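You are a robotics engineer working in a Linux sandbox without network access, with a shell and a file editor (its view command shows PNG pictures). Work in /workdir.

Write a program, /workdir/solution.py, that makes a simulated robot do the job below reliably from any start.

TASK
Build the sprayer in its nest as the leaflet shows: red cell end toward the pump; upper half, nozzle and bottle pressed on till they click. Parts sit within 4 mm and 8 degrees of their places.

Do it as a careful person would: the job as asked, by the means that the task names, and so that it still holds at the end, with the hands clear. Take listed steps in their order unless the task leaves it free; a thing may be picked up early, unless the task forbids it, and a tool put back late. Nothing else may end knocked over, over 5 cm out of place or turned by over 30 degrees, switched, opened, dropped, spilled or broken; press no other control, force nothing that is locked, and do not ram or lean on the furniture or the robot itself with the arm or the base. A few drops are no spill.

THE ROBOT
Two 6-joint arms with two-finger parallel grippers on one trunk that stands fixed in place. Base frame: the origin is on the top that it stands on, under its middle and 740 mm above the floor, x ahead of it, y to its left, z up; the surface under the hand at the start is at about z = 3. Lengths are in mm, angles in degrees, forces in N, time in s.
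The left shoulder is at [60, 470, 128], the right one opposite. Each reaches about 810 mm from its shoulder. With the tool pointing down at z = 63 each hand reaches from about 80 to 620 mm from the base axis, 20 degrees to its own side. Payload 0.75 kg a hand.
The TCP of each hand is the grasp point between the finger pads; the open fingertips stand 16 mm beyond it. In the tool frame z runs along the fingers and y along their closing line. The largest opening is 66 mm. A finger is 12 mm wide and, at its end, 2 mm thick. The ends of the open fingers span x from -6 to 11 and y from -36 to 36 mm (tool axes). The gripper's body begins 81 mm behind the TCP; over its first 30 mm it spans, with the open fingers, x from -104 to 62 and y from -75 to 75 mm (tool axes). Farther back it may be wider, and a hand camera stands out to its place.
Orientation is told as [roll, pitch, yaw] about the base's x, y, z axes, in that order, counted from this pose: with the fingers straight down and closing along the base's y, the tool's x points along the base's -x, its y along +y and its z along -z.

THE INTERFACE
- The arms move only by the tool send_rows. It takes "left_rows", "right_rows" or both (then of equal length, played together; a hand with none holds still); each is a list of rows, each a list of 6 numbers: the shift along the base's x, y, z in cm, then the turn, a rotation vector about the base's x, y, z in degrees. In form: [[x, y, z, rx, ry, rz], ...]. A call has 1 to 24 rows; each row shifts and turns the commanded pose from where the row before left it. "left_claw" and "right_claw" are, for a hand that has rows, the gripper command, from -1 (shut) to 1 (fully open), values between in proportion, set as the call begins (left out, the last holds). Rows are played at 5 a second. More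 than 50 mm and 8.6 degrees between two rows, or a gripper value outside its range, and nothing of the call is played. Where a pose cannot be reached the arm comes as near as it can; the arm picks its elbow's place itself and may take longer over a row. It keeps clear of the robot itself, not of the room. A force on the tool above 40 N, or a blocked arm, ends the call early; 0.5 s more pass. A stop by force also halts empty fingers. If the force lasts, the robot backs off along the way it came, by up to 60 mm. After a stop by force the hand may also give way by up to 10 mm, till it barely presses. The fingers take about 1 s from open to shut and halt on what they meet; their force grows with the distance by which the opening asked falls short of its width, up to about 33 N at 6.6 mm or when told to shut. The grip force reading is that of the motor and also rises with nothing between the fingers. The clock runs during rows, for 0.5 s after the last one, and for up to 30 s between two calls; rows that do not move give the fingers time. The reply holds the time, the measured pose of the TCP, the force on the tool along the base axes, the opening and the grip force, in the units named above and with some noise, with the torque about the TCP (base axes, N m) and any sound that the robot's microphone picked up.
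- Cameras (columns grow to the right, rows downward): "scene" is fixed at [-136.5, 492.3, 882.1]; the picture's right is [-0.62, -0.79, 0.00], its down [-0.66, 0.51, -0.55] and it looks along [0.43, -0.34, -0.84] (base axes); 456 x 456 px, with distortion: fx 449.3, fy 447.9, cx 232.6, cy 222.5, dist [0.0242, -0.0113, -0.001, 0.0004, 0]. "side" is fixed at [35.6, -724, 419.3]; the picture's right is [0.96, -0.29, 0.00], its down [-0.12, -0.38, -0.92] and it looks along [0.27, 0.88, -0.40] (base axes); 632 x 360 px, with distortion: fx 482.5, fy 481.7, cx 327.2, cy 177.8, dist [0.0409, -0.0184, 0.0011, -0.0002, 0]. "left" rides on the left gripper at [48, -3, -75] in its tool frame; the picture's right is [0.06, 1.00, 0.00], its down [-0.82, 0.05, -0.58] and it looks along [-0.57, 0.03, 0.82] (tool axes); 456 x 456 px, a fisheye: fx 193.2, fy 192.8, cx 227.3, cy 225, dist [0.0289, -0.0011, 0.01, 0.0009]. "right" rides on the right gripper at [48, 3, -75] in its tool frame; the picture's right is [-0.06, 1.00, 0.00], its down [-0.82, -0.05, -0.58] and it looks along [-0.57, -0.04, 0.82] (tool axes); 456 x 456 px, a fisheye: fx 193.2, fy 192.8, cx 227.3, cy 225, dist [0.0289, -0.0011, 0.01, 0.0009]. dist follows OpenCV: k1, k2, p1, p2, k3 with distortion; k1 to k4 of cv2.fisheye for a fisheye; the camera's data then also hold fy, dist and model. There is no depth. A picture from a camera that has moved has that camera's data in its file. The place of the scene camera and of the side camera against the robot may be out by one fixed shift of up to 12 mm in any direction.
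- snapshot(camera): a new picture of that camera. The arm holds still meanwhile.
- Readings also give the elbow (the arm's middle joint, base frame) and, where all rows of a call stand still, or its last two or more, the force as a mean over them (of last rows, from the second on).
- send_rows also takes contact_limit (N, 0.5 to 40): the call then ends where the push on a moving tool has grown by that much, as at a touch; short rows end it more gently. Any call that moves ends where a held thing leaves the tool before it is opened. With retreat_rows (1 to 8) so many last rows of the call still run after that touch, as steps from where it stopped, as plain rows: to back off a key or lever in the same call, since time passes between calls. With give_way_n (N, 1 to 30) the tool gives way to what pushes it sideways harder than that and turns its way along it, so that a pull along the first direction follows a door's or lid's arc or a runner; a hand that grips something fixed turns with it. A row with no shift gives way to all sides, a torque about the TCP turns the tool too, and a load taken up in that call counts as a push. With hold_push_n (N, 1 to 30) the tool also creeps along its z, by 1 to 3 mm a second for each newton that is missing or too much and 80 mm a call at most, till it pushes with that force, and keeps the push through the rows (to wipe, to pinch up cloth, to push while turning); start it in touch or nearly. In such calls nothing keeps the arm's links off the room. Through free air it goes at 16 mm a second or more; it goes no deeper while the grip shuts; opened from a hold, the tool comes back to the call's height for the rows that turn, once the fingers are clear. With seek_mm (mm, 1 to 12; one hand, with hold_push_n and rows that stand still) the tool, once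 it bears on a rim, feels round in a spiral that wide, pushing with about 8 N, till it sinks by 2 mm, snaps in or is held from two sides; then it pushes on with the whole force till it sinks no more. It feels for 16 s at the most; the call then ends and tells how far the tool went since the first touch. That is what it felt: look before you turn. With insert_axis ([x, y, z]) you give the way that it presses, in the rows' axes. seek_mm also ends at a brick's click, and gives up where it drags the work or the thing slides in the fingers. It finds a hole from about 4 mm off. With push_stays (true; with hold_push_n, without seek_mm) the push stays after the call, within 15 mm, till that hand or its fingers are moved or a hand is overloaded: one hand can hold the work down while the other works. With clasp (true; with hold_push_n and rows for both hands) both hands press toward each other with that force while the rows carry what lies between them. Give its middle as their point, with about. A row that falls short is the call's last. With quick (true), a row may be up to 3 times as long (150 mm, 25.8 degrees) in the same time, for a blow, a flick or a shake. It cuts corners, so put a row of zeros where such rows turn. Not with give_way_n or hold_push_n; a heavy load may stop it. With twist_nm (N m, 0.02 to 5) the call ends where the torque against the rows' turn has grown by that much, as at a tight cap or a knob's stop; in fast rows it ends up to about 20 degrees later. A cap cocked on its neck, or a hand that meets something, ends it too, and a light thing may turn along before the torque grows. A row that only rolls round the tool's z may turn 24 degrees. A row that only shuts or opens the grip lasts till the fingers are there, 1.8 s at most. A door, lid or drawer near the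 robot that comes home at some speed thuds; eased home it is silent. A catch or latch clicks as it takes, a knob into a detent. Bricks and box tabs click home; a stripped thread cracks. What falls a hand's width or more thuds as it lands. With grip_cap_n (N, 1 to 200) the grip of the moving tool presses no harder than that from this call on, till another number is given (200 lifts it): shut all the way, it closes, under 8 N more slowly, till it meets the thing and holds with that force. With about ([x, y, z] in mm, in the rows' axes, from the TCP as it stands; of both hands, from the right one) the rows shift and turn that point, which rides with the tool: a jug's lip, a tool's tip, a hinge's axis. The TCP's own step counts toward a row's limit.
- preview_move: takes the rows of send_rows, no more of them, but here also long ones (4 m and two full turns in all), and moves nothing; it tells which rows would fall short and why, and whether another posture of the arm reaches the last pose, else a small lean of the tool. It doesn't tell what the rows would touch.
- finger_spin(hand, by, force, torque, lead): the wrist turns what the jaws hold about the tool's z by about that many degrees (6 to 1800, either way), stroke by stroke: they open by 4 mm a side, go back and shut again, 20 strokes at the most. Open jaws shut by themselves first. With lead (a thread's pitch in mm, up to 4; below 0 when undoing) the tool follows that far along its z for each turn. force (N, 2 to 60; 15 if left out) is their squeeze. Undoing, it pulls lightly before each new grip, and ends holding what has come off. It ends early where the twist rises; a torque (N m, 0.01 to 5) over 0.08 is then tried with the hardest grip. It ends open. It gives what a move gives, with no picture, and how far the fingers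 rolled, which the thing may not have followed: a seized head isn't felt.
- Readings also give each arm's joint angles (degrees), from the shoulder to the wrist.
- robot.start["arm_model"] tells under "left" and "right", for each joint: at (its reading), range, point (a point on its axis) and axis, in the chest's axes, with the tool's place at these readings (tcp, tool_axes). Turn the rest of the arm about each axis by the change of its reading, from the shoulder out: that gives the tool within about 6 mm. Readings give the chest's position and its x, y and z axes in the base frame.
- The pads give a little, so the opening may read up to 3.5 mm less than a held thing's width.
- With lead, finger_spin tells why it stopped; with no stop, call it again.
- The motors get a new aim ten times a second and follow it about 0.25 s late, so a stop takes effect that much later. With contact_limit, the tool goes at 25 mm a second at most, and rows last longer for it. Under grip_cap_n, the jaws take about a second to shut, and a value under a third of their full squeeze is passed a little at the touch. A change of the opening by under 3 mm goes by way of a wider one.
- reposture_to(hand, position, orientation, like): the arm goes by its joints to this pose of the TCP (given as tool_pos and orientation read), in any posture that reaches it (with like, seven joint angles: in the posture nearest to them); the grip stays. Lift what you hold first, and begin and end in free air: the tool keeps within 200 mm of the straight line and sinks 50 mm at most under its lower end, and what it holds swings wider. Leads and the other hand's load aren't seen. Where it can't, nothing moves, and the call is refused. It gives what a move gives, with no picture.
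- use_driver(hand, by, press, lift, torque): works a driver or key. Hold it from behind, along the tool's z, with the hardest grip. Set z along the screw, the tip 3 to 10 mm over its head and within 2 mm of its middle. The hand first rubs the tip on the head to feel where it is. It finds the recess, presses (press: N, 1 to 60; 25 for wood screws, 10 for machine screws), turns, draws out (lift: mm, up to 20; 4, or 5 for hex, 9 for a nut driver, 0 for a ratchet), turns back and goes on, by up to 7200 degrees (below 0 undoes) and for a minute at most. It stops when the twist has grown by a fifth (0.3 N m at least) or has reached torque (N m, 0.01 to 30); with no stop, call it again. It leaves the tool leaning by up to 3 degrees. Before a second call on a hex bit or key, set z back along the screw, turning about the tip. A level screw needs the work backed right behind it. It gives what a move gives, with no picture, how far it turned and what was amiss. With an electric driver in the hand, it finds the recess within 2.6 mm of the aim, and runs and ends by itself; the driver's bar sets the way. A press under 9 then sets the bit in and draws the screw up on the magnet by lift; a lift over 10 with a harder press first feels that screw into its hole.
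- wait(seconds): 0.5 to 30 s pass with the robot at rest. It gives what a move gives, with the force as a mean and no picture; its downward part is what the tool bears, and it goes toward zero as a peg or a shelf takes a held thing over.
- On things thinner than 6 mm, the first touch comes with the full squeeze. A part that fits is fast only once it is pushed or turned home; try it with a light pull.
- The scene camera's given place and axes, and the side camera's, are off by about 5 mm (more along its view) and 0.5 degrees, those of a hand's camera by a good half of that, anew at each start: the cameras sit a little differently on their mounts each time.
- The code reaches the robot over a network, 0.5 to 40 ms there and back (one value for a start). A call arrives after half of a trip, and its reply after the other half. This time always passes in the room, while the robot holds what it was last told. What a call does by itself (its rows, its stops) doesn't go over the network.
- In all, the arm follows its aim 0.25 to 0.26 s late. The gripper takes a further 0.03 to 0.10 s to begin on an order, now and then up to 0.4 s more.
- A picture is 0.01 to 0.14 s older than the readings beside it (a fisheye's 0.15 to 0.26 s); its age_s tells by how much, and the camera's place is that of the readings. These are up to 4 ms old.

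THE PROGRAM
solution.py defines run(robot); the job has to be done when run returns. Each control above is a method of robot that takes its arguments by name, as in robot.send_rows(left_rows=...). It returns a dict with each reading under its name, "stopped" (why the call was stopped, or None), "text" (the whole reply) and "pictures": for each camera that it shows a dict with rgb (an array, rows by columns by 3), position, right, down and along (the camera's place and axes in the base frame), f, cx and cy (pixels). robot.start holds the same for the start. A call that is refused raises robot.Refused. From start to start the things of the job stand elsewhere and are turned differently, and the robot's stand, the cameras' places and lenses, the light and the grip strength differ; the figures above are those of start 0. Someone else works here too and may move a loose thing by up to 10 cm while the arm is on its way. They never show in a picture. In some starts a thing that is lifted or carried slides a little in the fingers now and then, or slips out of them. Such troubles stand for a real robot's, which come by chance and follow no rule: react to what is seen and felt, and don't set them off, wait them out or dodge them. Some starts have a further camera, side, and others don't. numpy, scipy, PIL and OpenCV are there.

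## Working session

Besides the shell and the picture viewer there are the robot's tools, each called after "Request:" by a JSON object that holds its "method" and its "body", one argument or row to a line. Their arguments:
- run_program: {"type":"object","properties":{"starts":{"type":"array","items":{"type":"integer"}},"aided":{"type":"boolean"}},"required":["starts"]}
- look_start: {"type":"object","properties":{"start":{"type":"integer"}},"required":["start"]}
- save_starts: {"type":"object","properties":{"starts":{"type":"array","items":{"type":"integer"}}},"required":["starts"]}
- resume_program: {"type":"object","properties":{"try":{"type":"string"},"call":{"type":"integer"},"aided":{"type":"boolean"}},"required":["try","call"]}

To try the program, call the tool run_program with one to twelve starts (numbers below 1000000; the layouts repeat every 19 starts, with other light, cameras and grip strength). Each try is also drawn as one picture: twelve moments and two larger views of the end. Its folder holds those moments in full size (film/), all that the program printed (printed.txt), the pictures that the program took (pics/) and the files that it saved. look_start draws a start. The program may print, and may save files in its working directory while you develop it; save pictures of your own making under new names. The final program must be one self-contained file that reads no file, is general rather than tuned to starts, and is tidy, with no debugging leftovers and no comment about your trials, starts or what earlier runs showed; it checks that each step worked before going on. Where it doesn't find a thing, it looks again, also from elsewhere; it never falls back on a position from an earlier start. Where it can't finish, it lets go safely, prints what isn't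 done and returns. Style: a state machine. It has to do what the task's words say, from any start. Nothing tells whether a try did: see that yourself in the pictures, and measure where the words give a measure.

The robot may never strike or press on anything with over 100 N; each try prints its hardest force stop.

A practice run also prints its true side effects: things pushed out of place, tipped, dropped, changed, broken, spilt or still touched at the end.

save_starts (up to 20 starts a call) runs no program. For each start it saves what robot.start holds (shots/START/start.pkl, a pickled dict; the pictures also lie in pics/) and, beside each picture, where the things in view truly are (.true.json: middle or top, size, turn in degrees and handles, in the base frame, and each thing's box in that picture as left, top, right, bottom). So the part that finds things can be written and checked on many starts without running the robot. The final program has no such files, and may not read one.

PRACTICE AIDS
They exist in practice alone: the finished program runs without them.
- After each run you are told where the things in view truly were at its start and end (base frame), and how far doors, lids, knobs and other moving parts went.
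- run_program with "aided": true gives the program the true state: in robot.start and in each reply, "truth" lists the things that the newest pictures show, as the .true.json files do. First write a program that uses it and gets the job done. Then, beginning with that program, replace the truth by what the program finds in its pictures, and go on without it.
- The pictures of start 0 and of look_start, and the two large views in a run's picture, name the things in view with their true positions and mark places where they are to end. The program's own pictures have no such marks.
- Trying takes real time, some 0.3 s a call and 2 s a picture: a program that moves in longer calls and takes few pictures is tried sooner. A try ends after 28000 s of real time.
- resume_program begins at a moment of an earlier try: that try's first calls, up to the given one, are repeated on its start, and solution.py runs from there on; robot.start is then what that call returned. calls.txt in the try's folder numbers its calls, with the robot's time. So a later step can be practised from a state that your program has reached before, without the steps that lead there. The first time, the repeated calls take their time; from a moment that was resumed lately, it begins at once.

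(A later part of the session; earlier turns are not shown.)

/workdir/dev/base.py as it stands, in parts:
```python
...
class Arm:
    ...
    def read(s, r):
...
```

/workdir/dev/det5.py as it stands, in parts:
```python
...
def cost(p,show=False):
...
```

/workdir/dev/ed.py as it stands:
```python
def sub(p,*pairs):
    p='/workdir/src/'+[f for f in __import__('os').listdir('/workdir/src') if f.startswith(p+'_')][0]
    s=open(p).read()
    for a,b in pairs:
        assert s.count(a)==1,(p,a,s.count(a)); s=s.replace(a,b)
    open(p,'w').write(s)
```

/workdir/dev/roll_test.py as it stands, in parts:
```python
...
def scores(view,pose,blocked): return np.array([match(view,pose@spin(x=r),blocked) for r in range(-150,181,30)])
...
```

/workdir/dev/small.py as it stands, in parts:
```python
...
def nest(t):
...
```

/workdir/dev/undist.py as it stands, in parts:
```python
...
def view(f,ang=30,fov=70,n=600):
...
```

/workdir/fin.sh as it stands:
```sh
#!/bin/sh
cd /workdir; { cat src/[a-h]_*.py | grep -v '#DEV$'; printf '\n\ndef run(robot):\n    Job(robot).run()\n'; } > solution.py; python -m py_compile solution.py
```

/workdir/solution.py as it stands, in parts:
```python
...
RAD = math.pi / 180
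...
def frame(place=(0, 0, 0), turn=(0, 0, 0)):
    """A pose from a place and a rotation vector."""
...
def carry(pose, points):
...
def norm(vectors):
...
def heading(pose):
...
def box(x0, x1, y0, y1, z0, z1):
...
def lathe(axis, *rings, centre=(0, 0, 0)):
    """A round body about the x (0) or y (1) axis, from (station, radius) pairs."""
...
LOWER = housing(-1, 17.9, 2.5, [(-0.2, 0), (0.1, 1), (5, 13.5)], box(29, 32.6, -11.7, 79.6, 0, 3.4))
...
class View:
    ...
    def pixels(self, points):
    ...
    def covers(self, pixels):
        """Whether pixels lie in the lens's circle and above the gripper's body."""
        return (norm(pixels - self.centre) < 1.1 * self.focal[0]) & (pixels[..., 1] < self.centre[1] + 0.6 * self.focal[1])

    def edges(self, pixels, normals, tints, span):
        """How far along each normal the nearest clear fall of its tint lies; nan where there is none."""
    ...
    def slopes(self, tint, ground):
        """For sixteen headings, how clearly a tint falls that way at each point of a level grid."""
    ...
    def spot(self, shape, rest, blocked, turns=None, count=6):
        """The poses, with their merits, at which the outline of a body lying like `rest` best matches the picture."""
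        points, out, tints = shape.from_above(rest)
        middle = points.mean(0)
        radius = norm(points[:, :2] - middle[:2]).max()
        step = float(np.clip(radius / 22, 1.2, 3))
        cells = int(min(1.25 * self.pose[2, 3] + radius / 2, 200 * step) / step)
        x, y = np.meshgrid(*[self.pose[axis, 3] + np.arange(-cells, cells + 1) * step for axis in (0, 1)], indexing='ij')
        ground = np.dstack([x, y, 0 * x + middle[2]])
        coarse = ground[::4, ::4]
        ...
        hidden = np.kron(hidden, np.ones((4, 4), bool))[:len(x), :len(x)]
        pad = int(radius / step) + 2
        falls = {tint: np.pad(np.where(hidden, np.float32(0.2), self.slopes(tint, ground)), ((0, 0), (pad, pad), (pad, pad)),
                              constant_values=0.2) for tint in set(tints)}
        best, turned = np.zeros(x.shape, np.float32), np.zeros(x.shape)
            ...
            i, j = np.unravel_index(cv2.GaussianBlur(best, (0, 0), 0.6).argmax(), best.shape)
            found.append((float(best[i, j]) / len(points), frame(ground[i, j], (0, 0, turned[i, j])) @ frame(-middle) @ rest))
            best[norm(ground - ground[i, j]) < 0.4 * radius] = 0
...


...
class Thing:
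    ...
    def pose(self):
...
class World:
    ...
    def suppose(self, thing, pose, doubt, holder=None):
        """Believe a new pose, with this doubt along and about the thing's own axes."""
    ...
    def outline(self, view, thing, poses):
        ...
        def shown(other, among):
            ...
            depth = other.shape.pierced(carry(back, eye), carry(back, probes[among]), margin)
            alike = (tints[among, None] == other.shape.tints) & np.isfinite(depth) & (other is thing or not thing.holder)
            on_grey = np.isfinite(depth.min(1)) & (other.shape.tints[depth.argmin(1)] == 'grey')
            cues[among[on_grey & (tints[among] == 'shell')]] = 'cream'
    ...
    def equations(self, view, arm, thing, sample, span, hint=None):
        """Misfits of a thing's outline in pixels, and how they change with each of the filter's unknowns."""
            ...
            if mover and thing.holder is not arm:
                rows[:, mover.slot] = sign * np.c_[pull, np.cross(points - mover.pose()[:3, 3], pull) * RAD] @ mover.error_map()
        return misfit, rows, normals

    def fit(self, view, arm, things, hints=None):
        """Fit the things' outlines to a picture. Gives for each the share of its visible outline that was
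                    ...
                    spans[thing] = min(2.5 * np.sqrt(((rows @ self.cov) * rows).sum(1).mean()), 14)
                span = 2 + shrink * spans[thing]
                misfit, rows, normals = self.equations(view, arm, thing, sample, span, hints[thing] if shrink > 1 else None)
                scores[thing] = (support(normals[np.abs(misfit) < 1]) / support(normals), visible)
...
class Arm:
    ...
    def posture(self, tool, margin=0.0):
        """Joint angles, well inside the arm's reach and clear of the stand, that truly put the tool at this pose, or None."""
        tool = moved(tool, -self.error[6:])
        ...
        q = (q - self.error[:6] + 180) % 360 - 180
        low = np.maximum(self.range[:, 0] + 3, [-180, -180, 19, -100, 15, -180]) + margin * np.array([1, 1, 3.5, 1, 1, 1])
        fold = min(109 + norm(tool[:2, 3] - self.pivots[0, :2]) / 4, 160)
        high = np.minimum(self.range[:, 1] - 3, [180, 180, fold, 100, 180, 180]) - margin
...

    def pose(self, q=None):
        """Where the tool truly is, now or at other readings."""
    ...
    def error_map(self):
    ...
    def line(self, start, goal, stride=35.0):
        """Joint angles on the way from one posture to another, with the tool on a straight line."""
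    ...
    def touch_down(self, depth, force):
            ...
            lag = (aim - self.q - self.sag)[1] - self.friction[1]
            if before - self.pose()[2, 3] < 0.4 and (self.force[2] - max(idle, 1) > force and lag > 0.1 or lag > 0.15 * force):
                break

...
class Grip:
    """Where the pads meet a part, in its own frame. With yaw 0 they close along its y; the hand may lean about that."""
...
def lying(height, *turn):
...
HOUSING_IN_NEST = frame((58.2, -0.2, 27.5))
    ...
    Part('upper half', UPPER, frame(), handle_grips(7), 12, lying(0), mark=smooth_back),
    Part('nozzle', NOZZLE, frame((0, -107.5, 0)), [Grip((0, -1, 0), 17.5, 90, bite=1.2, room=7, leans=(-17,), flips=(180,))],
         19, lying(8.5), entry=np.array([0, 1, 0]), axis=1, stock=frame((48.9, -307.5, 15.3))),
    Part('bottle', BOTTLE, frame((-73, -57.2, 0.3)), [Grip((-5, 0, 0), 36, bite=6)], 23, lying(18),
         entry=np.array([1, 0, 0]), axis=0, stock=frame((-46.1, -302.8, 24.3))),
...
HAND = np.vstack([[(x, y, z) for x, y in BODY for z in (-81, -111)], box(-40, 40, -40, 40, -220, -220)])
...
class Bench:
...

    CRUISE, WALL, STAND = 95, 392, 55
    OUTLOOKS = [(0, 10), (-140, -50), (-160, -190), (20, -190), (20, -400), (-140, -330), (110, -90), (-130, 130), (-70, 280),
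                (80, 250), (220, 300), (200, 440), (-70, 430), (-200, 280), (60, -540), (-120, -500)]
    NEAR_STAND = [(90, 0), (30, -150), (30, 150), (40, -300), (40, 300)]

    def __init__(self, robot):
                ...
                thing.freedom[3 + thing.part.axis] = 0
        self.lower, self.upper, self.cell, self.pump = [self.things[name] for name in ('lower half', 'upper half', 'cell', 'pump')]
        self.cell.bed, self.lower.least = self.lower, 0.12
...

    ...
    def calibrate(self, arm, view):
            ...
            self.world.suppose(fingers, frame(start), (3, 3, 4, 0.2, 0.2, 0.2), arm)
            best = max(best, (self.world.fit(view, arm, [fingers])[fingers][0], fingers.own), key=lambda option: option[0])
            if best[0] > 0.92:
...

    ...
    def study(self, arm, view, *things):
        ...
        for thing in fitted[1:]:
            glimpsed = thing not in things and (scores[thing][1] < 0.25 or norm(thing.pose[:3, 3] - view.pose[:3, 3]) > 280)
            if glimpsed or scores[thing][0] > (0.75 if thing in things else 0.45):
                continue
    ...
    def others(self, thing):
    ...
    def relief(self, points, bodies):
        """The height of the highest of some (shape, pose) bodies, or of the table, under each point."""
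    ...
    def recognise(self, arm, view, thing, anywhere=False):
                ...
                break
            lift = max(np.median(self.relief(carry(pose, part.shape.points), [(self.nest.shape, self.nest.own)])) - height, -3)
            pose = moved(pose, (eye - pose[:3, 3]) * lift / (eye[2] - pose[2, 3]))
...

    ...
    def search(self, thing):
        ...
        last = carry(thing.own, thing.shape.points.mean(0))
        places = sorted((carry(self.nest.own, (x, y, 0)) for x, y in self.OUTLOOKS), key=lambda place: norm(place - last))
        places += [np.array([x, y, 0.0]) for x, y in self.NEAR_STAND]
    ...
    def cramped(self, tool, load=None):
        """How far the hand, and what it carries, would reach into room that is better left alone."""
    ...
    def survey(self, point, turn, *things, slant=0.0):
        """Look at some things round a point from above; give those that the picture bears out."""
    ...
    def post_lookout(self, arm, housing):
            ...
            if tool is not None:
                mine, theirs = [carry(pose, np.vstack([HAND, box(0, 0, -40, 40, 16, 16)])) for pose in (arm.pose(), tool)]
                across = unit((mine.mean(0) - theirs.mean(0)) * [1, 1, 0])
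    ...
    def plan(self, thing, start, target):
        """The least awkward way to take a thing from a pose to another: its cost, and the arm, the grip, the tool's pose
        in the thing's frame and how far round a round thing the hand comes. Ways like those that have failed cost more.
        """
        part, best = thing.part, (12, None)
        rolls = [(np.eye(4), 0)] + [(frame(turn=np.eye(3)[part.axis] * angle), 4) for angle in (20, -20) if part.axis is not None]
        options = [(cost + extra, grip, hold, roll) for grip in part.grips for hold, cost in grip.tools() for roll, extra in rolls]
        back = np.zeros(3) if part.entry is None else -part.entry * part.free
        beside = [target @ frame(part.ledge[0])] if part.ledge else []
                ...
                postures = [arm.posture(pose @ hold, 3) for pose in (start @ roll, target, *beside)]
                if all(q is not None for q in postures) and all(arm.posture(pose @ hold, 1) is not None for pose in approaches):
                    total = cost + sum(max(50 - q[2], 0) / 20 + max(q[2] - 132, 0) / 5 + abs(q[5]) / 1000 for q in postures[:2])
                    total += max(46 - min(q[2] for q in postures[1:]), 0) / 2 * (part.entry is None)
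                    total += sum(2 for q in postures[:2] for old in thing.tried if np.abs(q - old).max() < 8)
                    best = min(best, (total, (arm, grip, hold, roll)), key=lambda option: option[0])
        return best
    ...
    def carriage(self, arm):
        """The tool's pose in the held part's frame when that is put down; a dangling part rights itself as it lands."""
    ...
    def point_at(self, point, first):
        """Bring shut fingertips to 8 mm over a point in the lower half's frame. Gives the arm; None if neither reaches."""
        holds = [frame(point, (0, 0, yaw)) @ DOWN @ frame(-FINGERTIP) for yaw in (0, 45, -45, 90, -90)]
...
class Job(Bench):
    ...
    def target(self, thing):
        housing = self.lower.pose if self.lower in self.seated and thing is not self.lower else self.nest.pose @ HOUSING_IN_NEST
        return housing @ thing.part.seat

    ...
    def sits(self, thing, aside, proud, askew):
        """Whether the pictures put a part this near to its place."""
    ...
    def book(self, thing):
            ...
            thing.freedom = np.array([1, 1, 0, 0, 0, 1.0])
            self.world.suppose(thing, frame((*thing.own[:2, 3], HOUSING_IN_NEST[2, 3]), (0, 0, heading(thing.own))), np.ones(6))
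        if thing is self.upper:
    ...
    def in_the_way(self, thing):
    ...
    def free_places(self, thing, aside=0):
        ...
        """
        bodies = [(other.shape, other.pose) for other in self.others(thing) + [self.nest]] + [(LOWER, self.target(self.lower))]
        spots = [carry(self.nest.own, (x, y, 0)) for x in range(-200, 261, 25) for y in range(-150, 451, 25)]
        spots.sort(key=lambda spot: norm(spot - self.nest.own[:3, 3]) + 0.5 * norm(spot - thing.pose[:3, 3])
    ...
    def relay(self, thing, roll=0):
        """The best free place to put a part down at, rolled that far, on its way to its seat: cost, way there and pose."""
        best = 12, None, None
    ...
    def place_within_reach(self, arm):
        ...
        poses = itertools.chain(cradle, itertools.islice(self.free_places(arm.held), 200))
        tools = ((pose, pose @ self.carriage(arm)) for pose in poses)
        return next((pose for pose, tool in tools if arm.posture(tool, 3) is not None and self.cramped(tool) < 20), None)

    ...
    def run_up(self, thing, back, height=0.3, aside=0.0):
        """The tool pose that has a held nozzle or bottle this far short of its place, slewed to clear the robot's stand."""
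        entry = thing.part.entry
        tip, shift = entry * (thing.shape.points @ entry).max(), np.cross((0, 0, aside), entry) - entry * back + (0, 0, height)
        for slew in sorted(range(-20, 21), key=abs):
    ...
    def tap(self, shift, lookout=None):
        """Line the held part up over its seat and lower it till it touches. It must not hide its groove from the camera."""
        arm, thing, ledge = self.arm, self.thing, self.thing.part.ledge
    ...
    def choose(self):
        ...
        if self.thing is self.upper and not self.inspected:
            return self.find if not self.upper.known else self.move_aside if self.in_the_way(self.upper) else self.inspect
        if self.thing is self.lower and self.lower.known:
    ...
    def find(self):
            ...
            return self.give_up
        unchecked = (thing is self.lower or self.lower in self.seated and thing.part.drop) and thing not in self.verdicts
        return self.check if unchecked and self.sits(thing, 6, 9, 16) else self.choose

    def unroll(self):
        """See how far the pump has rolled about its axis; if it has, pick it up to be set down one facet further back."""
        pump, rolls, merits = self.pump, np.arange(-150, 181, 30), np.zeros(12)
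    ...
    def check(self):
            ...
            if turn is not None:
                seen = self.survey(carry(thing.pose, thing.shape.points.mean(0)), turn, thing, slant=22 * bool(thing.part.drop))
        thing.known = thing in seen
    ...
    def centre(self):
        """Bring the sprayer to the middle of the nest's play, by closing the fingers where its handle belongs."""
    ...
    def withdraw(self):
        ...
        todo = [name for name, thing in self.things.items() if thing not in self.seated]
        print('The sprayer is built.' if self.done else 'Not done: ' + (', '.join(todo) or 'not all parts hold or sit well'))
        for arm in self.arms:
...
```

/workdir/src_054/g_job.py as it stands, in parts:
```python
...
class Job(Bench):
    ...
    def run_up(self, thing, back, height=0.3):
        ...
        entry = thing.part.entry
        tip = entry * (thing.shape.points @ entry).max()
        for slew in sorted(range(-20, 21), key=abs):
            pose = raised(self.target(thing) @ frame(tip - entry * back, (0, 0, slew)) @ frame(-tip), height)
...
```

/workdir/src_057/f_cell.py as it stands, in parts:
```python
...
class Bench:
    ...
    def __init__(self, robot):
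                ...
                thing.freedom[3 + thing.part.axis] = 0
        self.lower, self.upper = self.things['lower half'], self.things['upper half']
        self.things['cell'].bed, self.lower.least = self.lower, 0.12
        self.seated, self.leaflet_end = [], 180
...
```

```bash
cd /workdir && cp solution.py /tmp/before.py && cat > /tmp/e2.py <<'E'
exec(open('dev/ed.py').read())
def brk(p, *marks):
    """each mark is a piece of a long line with | where it is to be broken; continuation aligned with the open bracket"""
    import os
    path='/workdir/src/'+[f for f in os.listdir('/workdir/src') if f.startswith(p+'_')][0]
    s=open(path).read()
    for m in marks:
        a,b=m.split('¦'); whole=a+' '+b
        assert s.count(whole)==1,(p,m,s.count(whole))
        i=s.index(whole)+len(a); ls=s.rfind('\n',0,i)+1; head=s[ls:i]; st=[]; q=None
        for k,ch in enumerate(head):
            if q:
                if ch==q: q=None
            elif ch in '\'"': q=ch
            elif ch in '([{': st.append(k)
            elif ch in ')]}' and st: st.pop()
        ind=st[-1]+1 if st else len(head)-len(head.lstrip())
        s=s[:i]+'\n'+' '*ind+s[i+1:]
    open(path,'w').write(s)
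brk('a',"facing[self.edges[:, 3]])¦& (self.tints")
brk('b',"(0, 0, angle)),¦[[out, side, z]","(1, 12.2))),¦('white', lathe(0, (1, 12.5)","(29.5, 12.4))),¦('white', lathe(0, (28, 2.2)")
sub('c',("""        return (norm(pixels - self.centre) < 1.1 * self.focal[0]) & (pixels[..., 1] < self.centre[1] + 0.6 * self.focal[1])""",
"""        off = pixels - self.centre
        return (norm(off) < 1.1 * self.focal[0]) & (off[..., 1] < 0.6 * self.focal[1])"""),
("""        x, y = np.meshgrid(*[self.pose[axis, 3] + np.arange(-cells, cells + 1) * step for axis in (0, 1)], indexing='ij')""",
"""        ticks = np.arange(-cells, cells + 1) * step
        x, y = np.meshgrid(self.pose[0, 3] + ticks, self.pose[1, 3] + ticks, indexing='ij')"""),
("""self.slopes(tint, ground)), ((0, 0), (pad, pad), (pad, pad)),
                              constant_values=0.2) for tint in set(tints)}""","""self.slopes(tint, ground)),
                              ((0, 0), (pad, pad), (pad, pad)), constant_values=0.2) for tint in set(tints)}"""),
("""            found.append((float(best[i, j]) / len(points), frame(ground[i, j], (0, 0, turned[i, j])) @ frame(-middle) @ rest))""",
"""            pose = frame(ground[i, j], (0, 0, turned[i, j])) @ frame(-middle) @ rest
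            found.append((float(best[i, j]) / len(points), pose))"""),
("""            alike = (tints[among, None] == other.shape.tints) & np.isfinite(depth) & (other is thing or not thing.holder)""",
"""            alike = (tints[among, None] == other.shape.tints) & np.isfinite(depth)
            alike &= other is thing or not thing.holder"""),
("""                rows[:, mover.slot] = sign * np.c_[pull, np.cross(points - mover.pose()[:3, 3], pull) * RAD] @ mover.error_map()""",
"""                twist = np.cross(points - mover.pose()[:3, 3], pull) * RAD
                rows[:, mover.slot] = sign * np.c_[pull, twist] @ mover.error_map()"""),
("""                span = 2 + shrink * spans[thing]
                misfit, rows, normals = self.equations(view, arm, thing, sample, span, hints[thing] if shrink > 1 else None)""",
"""                span, hint = 2 + shrink * spans[thing], hints[thing] if shrink > 1 else None
                misfit, rows, normals = self.equations(view, arm, thing, sample, span, hint)"""))
sub('d',('''"""Joint angles, well inside the arm's reach and clear of the stand, that truly put the tool at this pose, or None."""''',
'''"""Joint angles, well within reach and clear of the stand, that truly put the tool at this pose, or None."""'''),
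("""[-180, -180, 19, -100, 15, -180]) + margin * np.array([1, 1, 3.5, 1, 1, 1])""","""[-180, -180, 19, -100, 15, -180])
        low += margin * np.array([1, 1, 3.5, 1, 1, 1])"""),
("""            if before - self.pose()[2, 3] < 0.4 and (self.force[2] - max(idle, 1) > force and lag > 0.1 or lag > 0.15 * force):""",
"""            bears = self.force[2] - max(idle, 1) > force and lag > 0.1 or lag > 0.15 * force
            if bears and before - self.pose()[2, 3] < 0.4:"""))
sub('e',("""frame((0, -107.5, 0)), [Grip((0, -1, 0), 17.5, 90, bite=1.2, room=7, leans=(-17,), flips=(180,))],
         19, lying(8.5), entry""","""frame((0, -107.5, 0)),
         [Grip((0, -1, 0), 17.5, 90, bite=1.2, room=7, leans=(-17,), flips=(180,))], 19, lying(8.5),
         entry"""))
brk('e',"(-104, 40))¦for side in (-1, 0, 1)]")
sub('f',("""(110, -90), (-130, 130), (-70, 280),
                (80, 250),""","""(110, -90), (-130, 130),
                (-70, 280), (80, 250),"""),
("""        self.lower, self.upper, self.cell, self.pump = [self.things[name] for name in ('lower half', 'upper half', 'cell', 'pump')]""",
"""        self.lower, self.upper = self.things['lower half'], self.things['upper half']
        self.cell, self.pump = self.things['cell'], self.things['pump']"""),
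("""            best = max(best, (self.world.fit(view, arm, [fingers])[fingers][0], fingers.own), key=lambda option: option[0])""",
"""            found, _ = self.world.fit(view, arm, [fingers])[fingers]
            best = max(best, (found, fingers.own), key=lambda option: option[0])"""),
("""            glimpsed = thing not in things and (scores[thing][1] < 0.25 or norm(thing.pose[:3, 3] - view.pose[:3, 3]) > 280)
            if glimpsed or scores""","""            glimpsed = scores[thing][1] < 0.25 or norm(thing.pose[:3, 3] - view.pose[:3, 3]) > 280
            if glimpsed and thing not in things or scores"""),
("""            lift = max(np.median(self.relief(carry(pose, part.shape.points), [(self.nest.shape, self.nest.own)])) - height, -3)""",
"""            ground = np.median(self.relief(carry(pose, part.shape.points), [(self.nest.shape, self.nest.own)]))
            lift = max(ground - height, -3)"""),
("""        places = sorted((carry(self.nest.own, (x, y, 0)) for x, y in self.OUTLOOKS), key=lambda place: norm(place - last))""",
"""        places = [carry(self.nest.own, (x, y, 0)) for x, y in self.OUTLOOKS]
        places.sort(key=lambda place: norm(place - last))"""),
("""                mine, theirs = [carry(pose, np.vstack([HAND, box(0, 0, -40, 40, 16, 16)])) for pose in (arm.pose(), tool)]""",
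"""                gripper = np.vstack([HAND, box(0, 0, -40, 40, 16, 16)])
                mine, theirs = carry(arm.pose(), gripper), carry(tool, gripper)"""),
('''        """The least awkward way to take a thing from a pose to another: its cost, and the arm, the grip, the tool's pose
        in the thing's frame and how far round a round thing the hand comes. Ways like those that have failed cost more.
        """''','''        """The least awkward way to take a thing from a pose to another, after its cost.

        A way is the arm, the grip, the tool's pose in the thing's frame and how far round a round thing the hand comes.
        Ways like those that have failed cost more.
        """'''),
("""        rolls = [(np.eye(4), 0)] + [(frame(turn=np.eye(3)[part.axis] * angle), 4) for angle in (20, -20) if part.axis is not None]""",
"""        rolls = [(np.eye(4), 0)]
        if part.axis is not None:
            rolls += [(frame(turn=np.eye(3)[part.axis] * angle), 4) for angle in (20, -20)]"""),
("""                if all(q is not None for q in postures) and all(arm.posture(pose @ hold, 1) is not None for pose in approaches):
                    total = cost + sum(max(50 - q[2], 0) / 20 + max(q[2] - 132, 0) / 5 + abs(q[5]) / 1000 for q in postures[:2])
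""","""                if any(q is None for q in postures) or any(arm.posture(pose @ hold, 1) is None for pose in approaches):
                    continue
                total = cost + sum(max(50 - q[2], 0) / 20 + max(q[2] - 132, 0) / 5 + abs(q[5]) / 1000
                                   for q in postures[:2])
"""),
("""                    total += max(46 - min(q[2] for q in postures[1:]), 0) / 2 * (part.entry is None)
                    total += sum(2 for q in postures[:2] for old in thing.tried if np.abs(q - old).max() < 8)
                    best = min(""","""                total += max(46 - min(q[2] for q in postures[1:]), 0) / 2 * (part.entry is None)
                total += sum(2 for q in postures[:2] for old in thing.tried if np.abs(q - old).max() < 8)
                best = min("""),
('''"""Bring shut fingertips to 8 mm over a point in the lower half's frame. Gives the arm; None if neither reaches."""''',
'''"""Bring shut fingertips to 8 mm over a point in the lower half's frame. Gives the arm that reaches, or None."""'''))
brk('f',"for height in heights¦for guess in view.spot","arm.held)¦for a, b in zip(stops, stops[1:]) for q in arm.line(a, b, 60))","fingers[:, 2]).max(),¦bool(walled","(cost + extra, grip, hold, roll)¦for grip in part.grips")
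sub('g',("""        housing = self.lower.pose if self.lower in self.seated and thing is not self.lower else self.nest.pose @ HOUSING_IN_NEST
        return housing @ thing.part.seat""","""        if self.lower in self.seated and thing is not self.lower:
            return self.lower.pose @ thing.part.seat
        return self.nest.pose @ HOUSING_IN_NEST @ thing.part.seat"""),
("""            self.world.suppose(thing, frame((*thing.own[:2, 3], HOUSING_IN_NEST[2, 3]), (0, 0, heading(thing.own))), np.ones(6))""",
"""            level = frame((*thing.own[:2, 3], HOUSING_IN_NEST[2, 3]), (0, 0, heading(thing.own)))
            self.world.suppose(thing, level, np.ones(6))"""),
("""self.others(thing) + [self.nest]] + [(LOWER, self.target(self.lower))]""","""self.others(thing) + [self.nest]]
        bodies.append((LOWER, self.target(self.lower)))"""),
('''"""The best free place to put a part down at, rolled that far, on its way to its seat: cost, way there and pose."""''','''"""The best free place to put a part down at, rolled that far, on its way to its seat: cost, way and pose."""'''),
("""        tools = ((pose, pose @ self.carriage(arm)) for pose in poses)
        return next((pose for pose, tool in tools if arm.posture(tool, 3) is not None and self.cramped(tool) < 20), None)""",
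"""        for pose in poses:
            tool = pose @ self.carriage(arm)
            if arm.posture(tool, 3) is not None and self.cramped(tool) < 20:
                return pose
        return None"""),
('''"""The tool pose that has a held nozzle or bottle this far short of its place, slewed to clear the robot's stand."""''','''"""The tool pose that has a held nozzle or bottle this far short of its place, slewed to clear the stand."""'''),
("""        tip, shift = entry * (thing.shape.points @ entry).max(), np.cross((0, 0, aside), entry) - entry * back + (0, 0, height)""",
"""        tip = entry * (thing.shape.points @ entry).max()
        shift = np.cross((0, 0, aside), entry) - entry * back + (0, 0, height)"""),
('''"""Line the held part up over its seat and lower it till it touches. It must not hide its groove from the camera."""''','''"""Line the held part up over its seat and lower it till it touches. A groove is looked at from beside it."""'''),
("""            return self.find if not self.upper.known else self.move_aside if self.in_the_way(self.upper) else self.inspect""",
"""            if not self.upper.known:
                return self.find
            return self.move_aside if self.in_the_way(self.upper) else self.inspect"""),
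("""        unchecked = (thing is self.lower or self.lower in self.seated and thing.part.drop) and thing not in self.verdicts
        return self.check if unchecked and self.sits(thing, 6, 9, 16) else self.choose""",
"""        due = thing is self.lower or self.lower in self.seated and thing.part.drop
        return self.check if due and thing not in self.verdicts and self.sits(thing, 6, 9, 16) else self.choose"""),
('''"""See how far the pump has rolled about its axis; if it has, pick it up to be set down one facet further back."""''','''"""See how far the pump has rolled about its axis; if it has, pick it up to be set down one facet back."""'''),
("""                seen = self.survey(carry(thing.pose, thing.shape.points.mean(0)), turn, thing, slant=22 * bool(thing.part.drop))""",
"""                middle = carry(thing.pose, thing.shape.points.mean(0))
                seen = self.survey(middle, turn, thing, slant=22 * bool(thing.part.drop))"""),
("""        print('The sprayer is built.' if self.done else 'Not done: ' + (', '.join(todo) or 'not all parts hold or sit well'))""",
"""        lacking = ', '.join(todo) or 'not all parts hold or sit well'
        print('The sprayer is built.' if self.done else 'Not done: ' + lacking)"""))
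brk('g',"self.GROOVE) < 0.75,¦abs(off @ across) < 1.2","for thing in self.seated¦if closing and thing","for thing in doubted¦if not (seen.get(thing, 0) > 0.55")
E
rm -rf src_059b; cp -r src src_059b; python /tmp/e2.py && ./fin.sh && python dev/lint.py | head -5; awk 'length>120' solution.py; diff /tmp/before.py solution.py | grep -c '^>' ; diff /tmp/before.py solution.py | grep '^>' | grep -A1 -B1 "^>               *\(for\|&\|if\|bool\|abs\|(\|\[\)" | head -70
```

```text
undefined set()
nodoc ['spin', 'inv', 'carry', 'raised', 'norm', 'unit', 'heading', 'box', 'end_plate', 'handle_grips', 'red_end', 'roughness', 'ribs', 'smooth_back', 'lying', 'rod_grips', 'run', 'pixels', 'pose', 'state', 'restore', 'enlist', 'add', 'loosen', 'memo', 'recall', 'error_map', 'state', 'restore', 'snap', 'go', 'look', 'others', 'home', 'send_home', 'mate', 'run', 'target', 'in_the_way', 'pick_up', 'shown', 'blocked', 'worst', 'shifted', 'over', 'sight', 'tool', 'height', 'over']
102
>         edges = self.edges[(facing[self.edges[:, 2]] != facing[self.edges[:, 3]])
>                            & (self.tints[self.edges[:, 4]] != '')]
>     return 'dark', carry(frame((x, y, 0), (0, 0, angle)),
>                          [[out, side, z] for out, z in profile for side in (-5.6, 5.6)])
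> PUMP = Shape(('any', lathe(0, (-30, 11.4), (-29, 12.2), (1, 12.2))),
>              ('white', lathe(0, (1, 12.5), (28.5, 12.5), (29.5, 11.5))),
> PIPES = Shape(('', lathe(0, (-30, 12.4), (29.5, 12.4))),
>               ('white', lathe(0, (28, 2.2), (40.3, 2.2), centre=(0, 5.1, 4.2))),
>         off = pixels - self.centre
--
>         falls = {tint: np.pad(np.where(hidden, np.float32(0.2), self.slopes(tint, ground)),
>                               ((0, 0), (pad, pad), (pad, pad)), constant_values=0.2) for tint in set(tints)}
>             pose = frame(ground[i, j], (0, 0, turned[i, j])) @ frame(-middle) @ rest
--
>     OUTLOOKS = [(0, 10), (-140, -50), (-160, -190), (20, -190), (20, -400), (-140, -330), (110, -90), (-130, 130),
>                 (-70, 280), (80, 250), (220, 300), (200, 440), (-70, 430), (-200, 280), (60, -540), (-120, -500)]
>         self.lower, self.upper = self.things['lower half'], self.things['upper half']
--
>         guesses = [(*guess, height) for height in heights
>                    for guess in view.spot(part.shape, raised(part.rest, height), blocked)]
>             ground = np.median(self.relief(carry(pose, part.shape.points), [(self.nest.shape, self.nest.own)]))
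--
>             return max(self.cramped(arm.chain(q)[0], arm.held)
>                        for a, b in zip(stops, stops[1:]) for q in arm.line(a, b, 60))
>                 gripper = np.vstack([HAND, box(0, 0, -40, 40, 16, 16)])
--
>         return max((self.relief(fingers, bodies) + 1 - fingers[:, 2]).max(),
>                    bool(walled and thing.part.drop) * (grip.room - 4))
>         """The least awkward way to take a thing from a pose to another, after its cost.
--
>         options = [(cost + extra, grip, hold, roll)
>                    for grip in part.grips for hold, cost in grip.tools() for roll, extra in rolls]
>                 if any(q is None for q in postures) or any(arm.posture(pose @ hold, 1) is None for pose in approaches):
>                     continue
>                 total = cost + sum(max(50 - q[2], 0) / 20 + max(q[2] - 132, 0) / 5 + abs(q[5]) / 1000
>                                    for q in postures[:2])
>                 total += max(46 - min(q[2] for q in postures[1:]), 0) / 2 * (part.entry is None)
--
>             signs = [abs(proud) < 0.8, attempt > 0 and abs(sunk - self.GROOVE) < 0.75,
>                      abs(off @ across) < 1.2, off[2] < 2.3]
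>                 middle = carry(thing.pose, thing.shape.points.mean(0))
--
>         doubted = [thing for thing in self.seated
>                    if closing and thing is not self.lower and not self.verdicts.get(thing)]
>                 doubted = [thing for thing in doubted
>                            if not (seen.get(thing, 0) > 0.55 and self.sits(thing, 4.5, 3.5, 8))]
>         lacking = ', '.join(todo) or 'not all parts hold or sit well'
```

Request:
{"method": "run_program", "body": {
  "starts": [200,201,202,203,204,205,206,207,208,209,210,211]
}}

```text
start 200: the program ran to its end; ended at 742 s after 558 calls; force stops 0; side effects: none; picture: runs/060_start200/film.png
truly, at the start (base frame, mm): lower housing half middle [163.0, 250.0, 8.0], turned -59.0 degrees; sprayer pump middle [345.0, -429.0, 12.0], turned 30.0 degrees; purple battery cell middle [337.0, -168.0, 12.0], turned -40.0 degrees; flanged bottle collar middle [230.0, -261.0, 20.0], turned -90.0 degrees; black-keyed switch panel middle [395.0, -224.0, 23.0], turned 0.0 degrees; muzzle plate middle [395.0, -301.0, 23.0], turned 0.0 degrees; upper housing half middle [482.0, 336.0, 10.0], turned 66.0 degrees; spray nozzle middle [334.0, -327.0, 15.0], turned 0.0 degrees; sprayer bottle middle [239.0, -322.0, 24.0], turned -90.0 degrees; sprayer leaflet middle [559.0, -212.0, 133.0], turned -84.0 degrees
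truly, at the end (base frame, mm): lower housing half middle [284.0, -20.0, 18.0], turned -89.0 degrees; sprayer pump middle [343.0, -23.0, 28.0], turned -89.0 degrees; purple battery cell middle [241.0, 58.0, 23.0], turned -89.0 degrees; flanged bottle collar middle [317.0, -78.0, 28.0], turned -91.0 degrees; black-keyed switch panel middle [342.0, 74.0, 28.0], turned 1.0 degrees; muzzle plate middle [344.0, -119.0, 28.0], turned 1.0 degrees; upper housing half middle [283.0, -20.0, 38.0], turned -89.0 degrees; spray nozzle middle [344.0, -128.0, 27.0], turned 1.0 degrees; sprayer bottle middle [271.0, -77.0, 27.0], turned -91.0 degrees; sprayer leaflet middle [559.0, -212.0, 133.0], turned -84.0 degrees
The sprayer is built.

start 201: the program ran to its end; ended at 1104 s after 851 calls; force stops 0; side effects: none; picture: runs/060_start201/film.png
truly, at the start (base frame, mm): lower housing half middle [259.0, 277.0, 8.0], turned -96.0 degrees; sprayer pump middle [360.0, -369.0, 12.0], turned 90.0 degrees; purple battery cell middle [286.0, -7.0, 15.0], turned 163.0 degrees; flanged bottle collar middle [230.0, -211.0, 20.0], turned -90.0 degrees; black-keyed switch panel middle [395.0, -175.0, 23.0], turned 0.0 degrees; muzzle plate middle [395.0, -251.0, 23.0], turned 0.0 degrees; upper housing half middle [544.0, 235.0, 10.0], turned 91.0 degrees; spray nozzle middle [334.0, -277.0, 15.0], turned 0.0 degrees; sprayer bottle middle [239.0, -272.0, 24.0], turned -90.0 degrees; sprayer leaflet middle [557.0, -107.0, 133.0], turned -91.0 degrees
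truly, at the end (base frame, mm): lower housing half middle [284.0, 30.0, 18.0], turned -89.0 degrees; sprayer pump middle [343.0, 30.0, 28.0], turned -89.0 degrees; purple battery cell middle [244.0, 110.0, 23.0], turned -90.0 degrees; flanged bottle collar middle [317.0, -27.0, 28.0], turned -90.0 degrees; black-keyed switch panel middle [342.0, 124.0, 28.0], turned 1.0 degrees; muzzle plate middle [344.0, -68.0, 28.0], turned 0.0 degrees; upper housing half middle [283.0, 31.0, 38.0], turned -90.0 degrees; spray nozzle middle [344.0, -77.0, 28.0], turned 0.0 degrees; sprayer bottle middle [271.0, -27.0, 27.0], turned -90.0 degrees; sprayer leaflet middle [557.0, -107.0, 133.0], turned -91.0 degrees
Setback: the cell is not where it was
Setback: the collar does not lie in its seat
Setback: the collar does not go down into its groove
Setback: the collar does not go down into its groove
Setback: the collar is not where it was
The sprayer is built.

start 202: the program ran to its end; ended at 986 s after 837 calls; force stops 0; side effects: none; picture: runs/060_start202/film.png
truly, at the start (base frame, mm): lower housing half middle [345.0, 250.0, 8.0], turned -55.0 degrees; sprayer pump middle [99.0, -108.0, 12.0], turned -34.0 degrees; purple battery cell middle [293.0, -87.0, 15.0], turned 179.0 degrees; flanged bottle collar middle [280.0, -261.0, 20.0], turned -90.0 degrees; black-keyed switch panel middle [445.0, -224.0, 23.0], turned 0.0 degrees; muzzle plate middle [445.0, -301.0, 23.0], turned 0.0 degrees; upper housing half middle [611.0, 258.0, 10.0], turned 81.0 degrees; spray nozzle middle [384.0, -327.0, 15.0], turned 0.0 degrees; sprayer bottle middle [289.0, -322.0, 24.0], turned -90.0 degrees; sprayer leaflet middle [615.0, -108.0, 133.0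], turned -93.0 degrees
truly, at the end (base frame, mm): lower housing half middle [334.0, -21.0, 18.0], turned -89.0 degrees; sprayer pump middle [393.0, -22.0, 28.0], turned -89.0 degrees; purple battery cell middle [294.0, 59.0, 23.0], turned -88.0 degrees; flanged bottle collar middle [367.0, -79.0, 28.0], turned -90.0 degrees; black-keyed switch panel middle [392.0, 73.0, 28.0], turned 1.0 degrees; muzzle plate middle [394.0, -119.0, 28.0], turned 0.0 degrees; upper housing half middle [333.0, -21.0, 38.0], turned -90.0 degrees; spray nozzle middle [394.0, -128.0, 28.0], turned 1.0 degrees; sprayer bottle middle [321.0, -79.0, 27.0], turned -90.0 degrees
Setback: the muzzle plate does not go down into its groove
Setback: the muzzle plate does not go down into its groove
Setback: the muzzle plate does not go down into its groove
Setback: the left arm was stopped: stopped in row 10 (left hand): the held thing left the tool; the commanded pose is now the measured one
The sprayer is built.

start 203: the program ran to its end; ended at 663 s after 495 calls; force stops 0; side effects: none; picture: runs/060_start203/film.png
truly, at the start (base frame, mm): lower housing half middle [175.0, 196.0, 8.0], turned -53.0 degrees; sprayer pump middle [119.0, -49.0, 20.0], turned -68.0 degrees; purple battery cell middle [172.0, 33.0, 15.0], turned 86.0 degrees; flanged bottle collar middle [130.0, -261.0, 20.0], turned -90.0 degrees; black-keyed switch panel middle [295.0, -224.0, 23.0], turned 0.0 degrees; muzzle plate middle [295.0, -301.0, 23.0], turned 0.0 degrees; upper housing half middle [437.0, 384.0, 10.0], turned 104.0 degrees; spray nozzle middle [234.0, -327.0, 15.0], turned 0.0 degrees; sprayer bottle middle [139.0, -322.0, 24.0], turned -90.0 degrees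; sprayer leaflet middle [454.0, -139.0, 133.0], turned -85.0 degrees
truly, at the end (base frame, mm): lower housing half middle [184.0, -20.0, 18.0], turned -89.0 degrees; sprayer pump middle [243.0, -21.0, 28.0], turned -89.0 degrees; purple battery cell middle [144.0, 62.0, 23.0], turned -90.0 degrees; flanged bottle collar middle [217.0, -77.0, 28.0], turned -90.0 degrees; black-keyed switch panel middle [242.0, 75.0, 28.0], turned 1.0 degrees; muzzle plate middle [245.0, -118.0, 28.0], turned 1.0 degrees; upper housing half middle [184.0, -20.0, 38.0], turned -89.0 degrees; spray nozzle middle [245.0, -128.0, 27.0], turned 0.0 degrees; sprayer bottle middle [171.0, -77.0, 27.0], turned -90.0 degrees; sprayer leaflet middle [454.0, -139.0, 133.0], turned -85.0 degrees
truly, parts that move: door lever turns from 0 (shut) to 40 (open) degrees: -0 at the start, -0 to -0 on the way, -0 at the end
The sprayer is built.

start 204: the program ran to its end; ended at 864 s after 596 calls; force stops 0; side effects: none; picture: runs/060_start204/film.png
truly, at the start (base frame, mm): lower housing half middle [219.0, 317.0, 8.0], turned -98.0 degrees; sprayer pump middle [267.0, -96.0, 20.0], turned -116.0 degrees; purple battery cell middle [181.0, -362.0, 7.0], turned -112.0 degrees; flanged bottle collar middle [180.0, -211.0, 20.0], turned -90.0 degrees; black-keyed switch panel middle [345.0, -175.0, 23.0], turned 0.0 degrees; muzzle plate middle [345.0, -251.0, 23.0], turned 0.0 degrees; upper housing half middle [468.0, 330.0, 10.0], turned 22.0 degrees; spray nozzle middle [284.0, -277.0, 15.0], turned 0.0 degrees; sprayer bottle middle [189.0, -272.0, 24.0], turned -90.0 degrees; sprayer leaflet middle [498.0, -26.0, 133.0], turned -87.0 degrees
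truly, at the end (base frame, mm): lower housing half middle [234.0, 30.0, 18.0], turned -89.0 degrees; sprayer pump middle [293.0, 30.0, 28.0], turned -89.0 degrees; purple battery cell middle [192.0, 109.0, 23.0], turned -89.0 degrees; flanged bottle collar middle [267.0, -27.0, 28.0], turned -91.0 degrees; black-keyed switch panel middle [292.0, 124.0, 28.0], turned 1.0 degrees; muzzle plate middle [295.0, -68.0, 28.0], turned 1.0 degrees; upper housing half middle [234.0, 30.0, 38.0], turned -89.0 degrees; spray nozzle middle [295.0, -78.0, 28.0], turned 1.0 degrees; sprayer bottle middle [221.0, -27.0, 27.0], turned -91.0 degrees; sprayer leaflet middle [498.0, -26.0, 133.0], turned -87.0 degrees
truly, parts that move: door lever turns from 0 (shut) to 40 (open) degrees: -0 at the start, -0 to -0 on the way, -0 at the end
Setback: the lower half has swung in the fingers
The sprayer is built.

start 205: the program ran to its end; ended at 736 s after 517 calls; force stops 0; side effects: none; picture: runs/060_start205/film.png
truly, at the start (base frame, mm): lower housing half middle [141.0, 260.0, 8.0], turned -71.0 degrees; sprayer pump middle [200.0, -77.0, 20.0], turned 127.0 degrees; purple battery cell middle [267.0, -357.0, 7.0], turned -45.0 degrees; flanged bottle collar middle [180.0, -211.0, 20.0], turned -90.0 degrees; black-keyed switch panel middle [345.0, -175.0, 23.0], turned 0.0 degrees; muzzle plate middle [345.0, -251.0, 23.0], turned 0.0 degrees; upper housing half middle [505.0, 313.0, 10.0], turned 22.0 degrees; spray nozzle middle [284.0, -277.0, 15.0], turned 0.0 degrees; sprayer bottle middle [189.0, -272.0, 24.0], turned -90.0 degrees; sprayer leaflet middle [519.0, -96.0, 133.0], turned -86.0 degrees
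truly, at the end (base frame, mm): lower housing half middle [234.0, 31.0, 18.0], turned -89.0 degrees; sprayer pump middle [293.0, 28.0, 28.0], turned -89.0 degrees; purple battery cell middle [193.0, 112.0, 23.0], turned -90.0 degrees; flanged bottle collar middle [267.0, -27.0, 28.0], turned -90.0 degrees; black-keyed switch panel middle [291.0, 125.0, 28.0], turned 1.0 degrees; muzzle plate middle [295.0, -68.0, 28.0], turned 1.0 degrees; upper housing half middle [234.0, 31.0, 38.0], turned -89.0 degrees; spray nozzle middle [295.0, -78.0, 27.0], turned 0.0 degrees; sprayer bottle middle [221.0, -27.0, 27.0], turned -90.0 degrees; sprayer leaflet middle [519.0, -96.0, 133.0], turned -86.0 degrees
The sprayer is built.

start 206: the program ran to its end; ended at 645 s after 488 calls; force stops 0; side effects: none; picture: runs/060_start206/film.png
truly, at the start (base frame, mm): lower housing half middle [222.0, 252.0, 8.0], turned -76.0 degrees; sprayer pump middle [269.0, -192.0, 18.0], turned 89.0 degrees; purple battery cell middle [344.0, -112.0, 11.0], turned -134.0 degrees; flanged bottle collar middle [180.0, -211.0, 20.0], turned -90.0 degrees; black-keyed switch panel middle [345.0, -175.0, 23.0], turned 0.0 degrees; muzzle plate middle [345.0, -251.0, 23.0], turned 0.0 degrees; upper housing half middle [479.0, 363.0, 10.0], turned 97.0 degrees; spray nozzle middle [284.0, -277.0, 15.0], turned 0.0 degrees; sprayer bottle middle [189.0, -272.0, 24.0], turned -90.0 degrees; sprayer leaflet middle [521.0, -76.0, 133.0], turned -89.0 degrees
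truly, at the end (base frame, mm): lower housing half middle [234.0, 32.0, 18.0], turned -89.0 degrees; sprayer pump middle [293.0, 31.0, 28.0], turned -89.0 degrees; purple battery cell middle [194.0, 111.0, 23.0], turned -90.0 degrees; flanged bottle collar middle [267.0, -26.0, 28.0], turned -89.0 degrees; black-keyed switch panel middle [293.0, 126.0, 28.0], turned 1.0 degrees; muzzle plate middle [294.0, -67.0, 28.0], turned 0.0 degrees; upper housing half middle [234.0, 32.0, 38.0], turned -90.0 degrees; spray nozzle middle [294.0, -77.0, 27.0], turned 0.0 degrees; sprayer bottle middle [221.0, -26.0, 27.0], turned -90.0 degrees; sprayer leaflet middle [521.0, -76.0, 133.0], turned -89.0 degrees
The sprayer is built.

start 207: the program ran to its end; ended at 1146 s after 881 calls; force stops 0; side effects: none; picture: runs/060_start207/film.png
truly, at the start (base frame, mm): lower housing half middle [277.0, 322.0, 8.0], turned -112.0 degrees; sprayer pump middle [357.0, 67.0, 20.0], turned 143.0 degrees; purple battery cell middle [440.0, -129.0, 13.0], turned -79.0 degrees; flanged bottle collar middle [280.0, -211.0, 20.0], turned -90.0 degrees; black-keyed switch panel middle [445.0, -175.0, 23.0], turned 0.0 degrees; muzzle plate middle [445.0, -251.0, 23.0], turned 0.0 degrees; upper housing half middle [527.0, 366.0, 10.0], turned -89.0 degrees; spray nozzle middle [384.0, -277.0, 15.0], turned 0.0 degrees; sprayer bottle middle [289.0, -272.0, 24.0], turned -90.0 degrees; sprayer leaflet middle [610.0, -74.0, 133.0], turned -86.0 degrees
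truly, at the end (base frame, mm): lower housing half middle [334.0, 29.0, 18.0], turned -89.0 degrees; sprayer pump middle [393.0, 26.0, 28.0], turned -89.0 degrees; purple battery cell middle [294.0, 110.0, 23.0], turned -92.0 degrees; flanged bottle collar middle [367.0, -28.0, 28.0], turned -91.0 degrees; black-keyed switch panel middle [391.0, 123.0, 28.0], turned 1.0 degrees; muzzle plate middle [395.0, -69.0, 28.0], turned 1.0 degrees; upper housing half middle [334.0, 29.0, 38.0], turned -89.0 degrees; spray nozzle middle [395.0, -78.0, 27.0], turned 0.0 degrees; sprayer bottle middle [321.0, -28.0, 27.0], turned -91.0 degrees
Setback: the upper half has not clicked
The sprayer is built.

start 208: the program ran to its end; ended at 595 s after 455 calls; force stops 0; side effects: none; picture: runs/060_start208/film.png
truly, at the start (base frame, mm): lower housing half middle [314.0, 220.0, 8.0], turned -117.0 degrees; sprayer pump middle [424.0, -482.0, 12.0], turned -145.0 degrees; purple battery cell middle [218.0, -239.0, 13.0], turned 59.0 degrees; flanged bottle collar middle [280.0, -311.0, 20.0], turned -90.0 degrees; black-keyed switch panel middle [445.0, -275.0, 23.0], turned 0.0 degrees; muzzle plate middle [445.0, -351.0, 23.0], turned 0.0 degrees; upper housing half middle [590.0, 349.0, 10.0], turned -153.0 degrees; spray nozzle middle [384.0, -377.0, 15.0], turned 0.0 degrees; sprayer bottle middle [289.0, -372.0, 24.0], turned -90.0 degrees; sprayer leaflet middle [605.0, -202.0, 133.0], turned -88.0 degrees
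truly, at the end (base frame, mm): lower housing half middle [334.0, -70.0, 18.0], turned -89.0 degrees; sprayer pump middle [393.0, -72.0, 28.0], turned -89.0 degrees; purple battery cell middle [293.0, 9.0, 23.0], turned -89.0 degrees; flanged bottle collar middle [367.0, -127.0, 28.0], turned -91.0 degrees; black-keyed switch panel middle [392.0, 25.0, 28.0], turned 1.0 degrees; muzzle plate middle [394.0, -168.0, 28.0], turned 0.0 degrees; upper housing half middle [333.0, -70.0, 38.0], turned -90.0 degrees; spray nozzle middle [394.0, -177.0, 28.0], turned 0.0 degrees; sprayer bottle middle [321.0, -127.0, 27.0], turned -91.0 degrees; sprayer leaflet middle [605.0, -202.0, 133.0], turned -88.0 degrees
truly, parts that move: door lever turns from 0 (shut) to 40 (open) degrees: -0 at the start, -0 to -0 on the way, -0 at the end
The sprayer is built.

start 209: the program ran to its end; ended at 1106 s after 781 calls; force stops 0; side effects: none; picture: runs/060_start209/film.png
truly, at the start (base frame, mm): lower housing half middle [160.0, 267.0, 8.0], turned -68.0 degrees; sprayer pump middle [370.0, -110.0, 12.0], turned -8.0 degrees; purple battery cell middle [309.0, 49.0, 15.0], turned -113.0 degrees; flanged bottle collar middle [230.0, -211.0, 20.0], turned -90.0 degrees; black-keyed switch panel middle [395.0, -174.0, 23.0], turned 0.0 degrees; muzzle plate middle [395.0, -251.0, 23.0], turned 0.0 degrees; upper housing half middle [445.0, 387.0, 10.0], turned -85.0 degrees; spray nozzle middle [334.0, -277.0, 15.0], turned 0.0 degrees; sprayer bottle middle [239.0, -272.0, 24.0], turned -90.0 degrees; sprayer leaflet middle [552.0, -105.0, 133.0], turned -88.0 degrees
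truly, at the end (base frame, mm): lower housing half middle [284.0, 30.0, 18.0], turned -89.0 degrees; sprayer pump middle [343.0, 29.0, 28.0], turned -89.0 degrees; purple battery cell middle [245.0, 112.0, 23.0], turned -92.0 degrees; flanged bottle collar middle [317.0, -27.0, 28.0], turned -90.0 degrees; black-keyed switch panel middle [342.0, 124.0, 28.0], turned 1.0 degrees; muzzle plate middle [345.0, -68.0, 28.0], turned 1.0 degrees; upper housing half middle [284.0, 30.0, 38.0], turned -89.0 degrees; spray nozzle middle [345.0, -78.0, 28.0], turned 1.0 degrees; sprayer bottle middle [271.0, -27.0, 27.0], turned -90.0 degrees; sprayer leaflet middle [552.0, -105.0, 133.0], turned -88.0 degrees
Setback: the pump is not where it was
Setback: the right arm was stopped: stopped in row 8 (right hand): the held thing left the tool; the commanded pose is now the measured one
The sprayer is built.

start 210: the program ran to its end; ended at 632 s after 475 calls; force stops 0; side effects: none; picture: runs/060_start210/film.png
truly, at the start (base frame, mm): lower housing half middle [142.0, 186.0, 8.0], turned -64.0 degrees; sprayer pump middle [96.0, -175.0, 12.0], turned 114.0 degrees; purple battery cell middle [303.0, -473.0, 7.0], turned -128.0 degrees; flanged bottle collar middle [230.0, -261.0, 20.0], turned -90.0 degrees; black-keyed switch panel middle [395.0, -225.0, 23.0], turned 0.0 degrees; muzzle plate middle [395.0, -301.0, 23.0], turned 0.0 degrees; upper housing half middle [470.0, 398.0, 10.0], turned 76.0 degrees; spray nozzle middle [334.0, -327.0, 15.0], turned 0.0 degrees; sprayer bottle middle [239.0, -322.0, 24.0], turned -90.0 degrees; sprayer leaflet middle [560.0, -91.0, 133.0], turned -92.0 degrees
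truly, at the end (base frame, mm): lower housing half middle [284.0, -19.0, 18.0], turned -89.0 degrees; purple battery cell middle [241.0, 62.0, 23.0], turned -89.0 degrees; flanged bottle collar middle [317.0, -77.0, 28.0], turned -90.0 degrees; black-keyed switch panel middle [341.0, 76.0, 28.0], turned 1.0 degrees; muzzle plate middle [345.0, -117.0, 28.0], turned 1.0 degrees; upper housing half middle [284.0, -19.0, 38.0], turned -89.0 degrees; spray nozzle middle [345.0, -126.0, 28.0], turned 1.0 degrees; sprayer bottle middle [271.0, -76.0, 27.0], turned -90.0 degrees; sprayer leaflet middle [560.0, -91.0, 133.0], turned -92.0 degrees
The sprayer is built.

start 211: the program ran to its end; ended at 1619 s after 1262 calls; force stops 0; side effects: none; picture: runs/060_start211/film.png
truly, at the start (base frame, mm): lower housing half middle [178.0, 266.0, 8.0], turned -66.0 degrees; sprayer pump middle [124.0, -123.0, 12.0], turned 116.0 degrees; purple battery cell middle [299.0, 99.0, 15.0], turned 109.0 degrees; flanged bottle collar middle [230.0, -261.0, 20.0], turned -90.0 degrees; black-keyed switch panel middle [395.0, -224.0, 23.0], turned 0.0 degrees; muzzle plate middle [395.0, -301.0, 23.0], turned 0.0 degrees; upper housing half middle [491.0, 354.0, 10.0], turned 136.0 degrees; spray nozzle middle [334.0, -327.0, 15.0], turned 0.0 degrees; sprayer bottle middle [239.0, -322.0, 24.0], turned -90.0 degrees; sprayer leaflet middle [574.0, -178.0, 133.0], turned -92.0 degrees
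truly, at the end (base frame, mm): lower housing half middle [283.0, -20.0, 18.0], turned -89.0 degrees; sprayer pump middle [343.0, -24.0, 28.0], turned -89.0 degrees; purple battery cell middle [243.0, 61.0, 23.0], turned -89.0 degrees; flanged bottle collar middle [317.0, -77.0, 28.0], turned -91.0 degrees; black-keyed switch panel middle [342.0, 74.0, 28.0], turned 1.0 degrees; muzzle plate middle [345.0, -118.0, 28.0], turned 1.0 degrees; upper housing half middle [283.0, -20.0, 38.0], turned -89.0 degrees; spray nozzle middle [345.0, -127.0, 27.0], turned 0.0 degrees; sprayer bottle middle [271.0, -77.0, 27.0], turned -91.0 degrees; sprayer leaflet middle [574.0, -178.0, 133.0], turned -92.0 degrees
truly, parts that move: door lever turns from 0 (shut) to 40 (open) degrees: -0 at the start, -0 to -0 on the way, -0 at the end
Setback: the muzzle plate does not go down into its groove
Setback: the upper half has not clicked
Setback: the upper half has not clicked
The sprayer is built.
```

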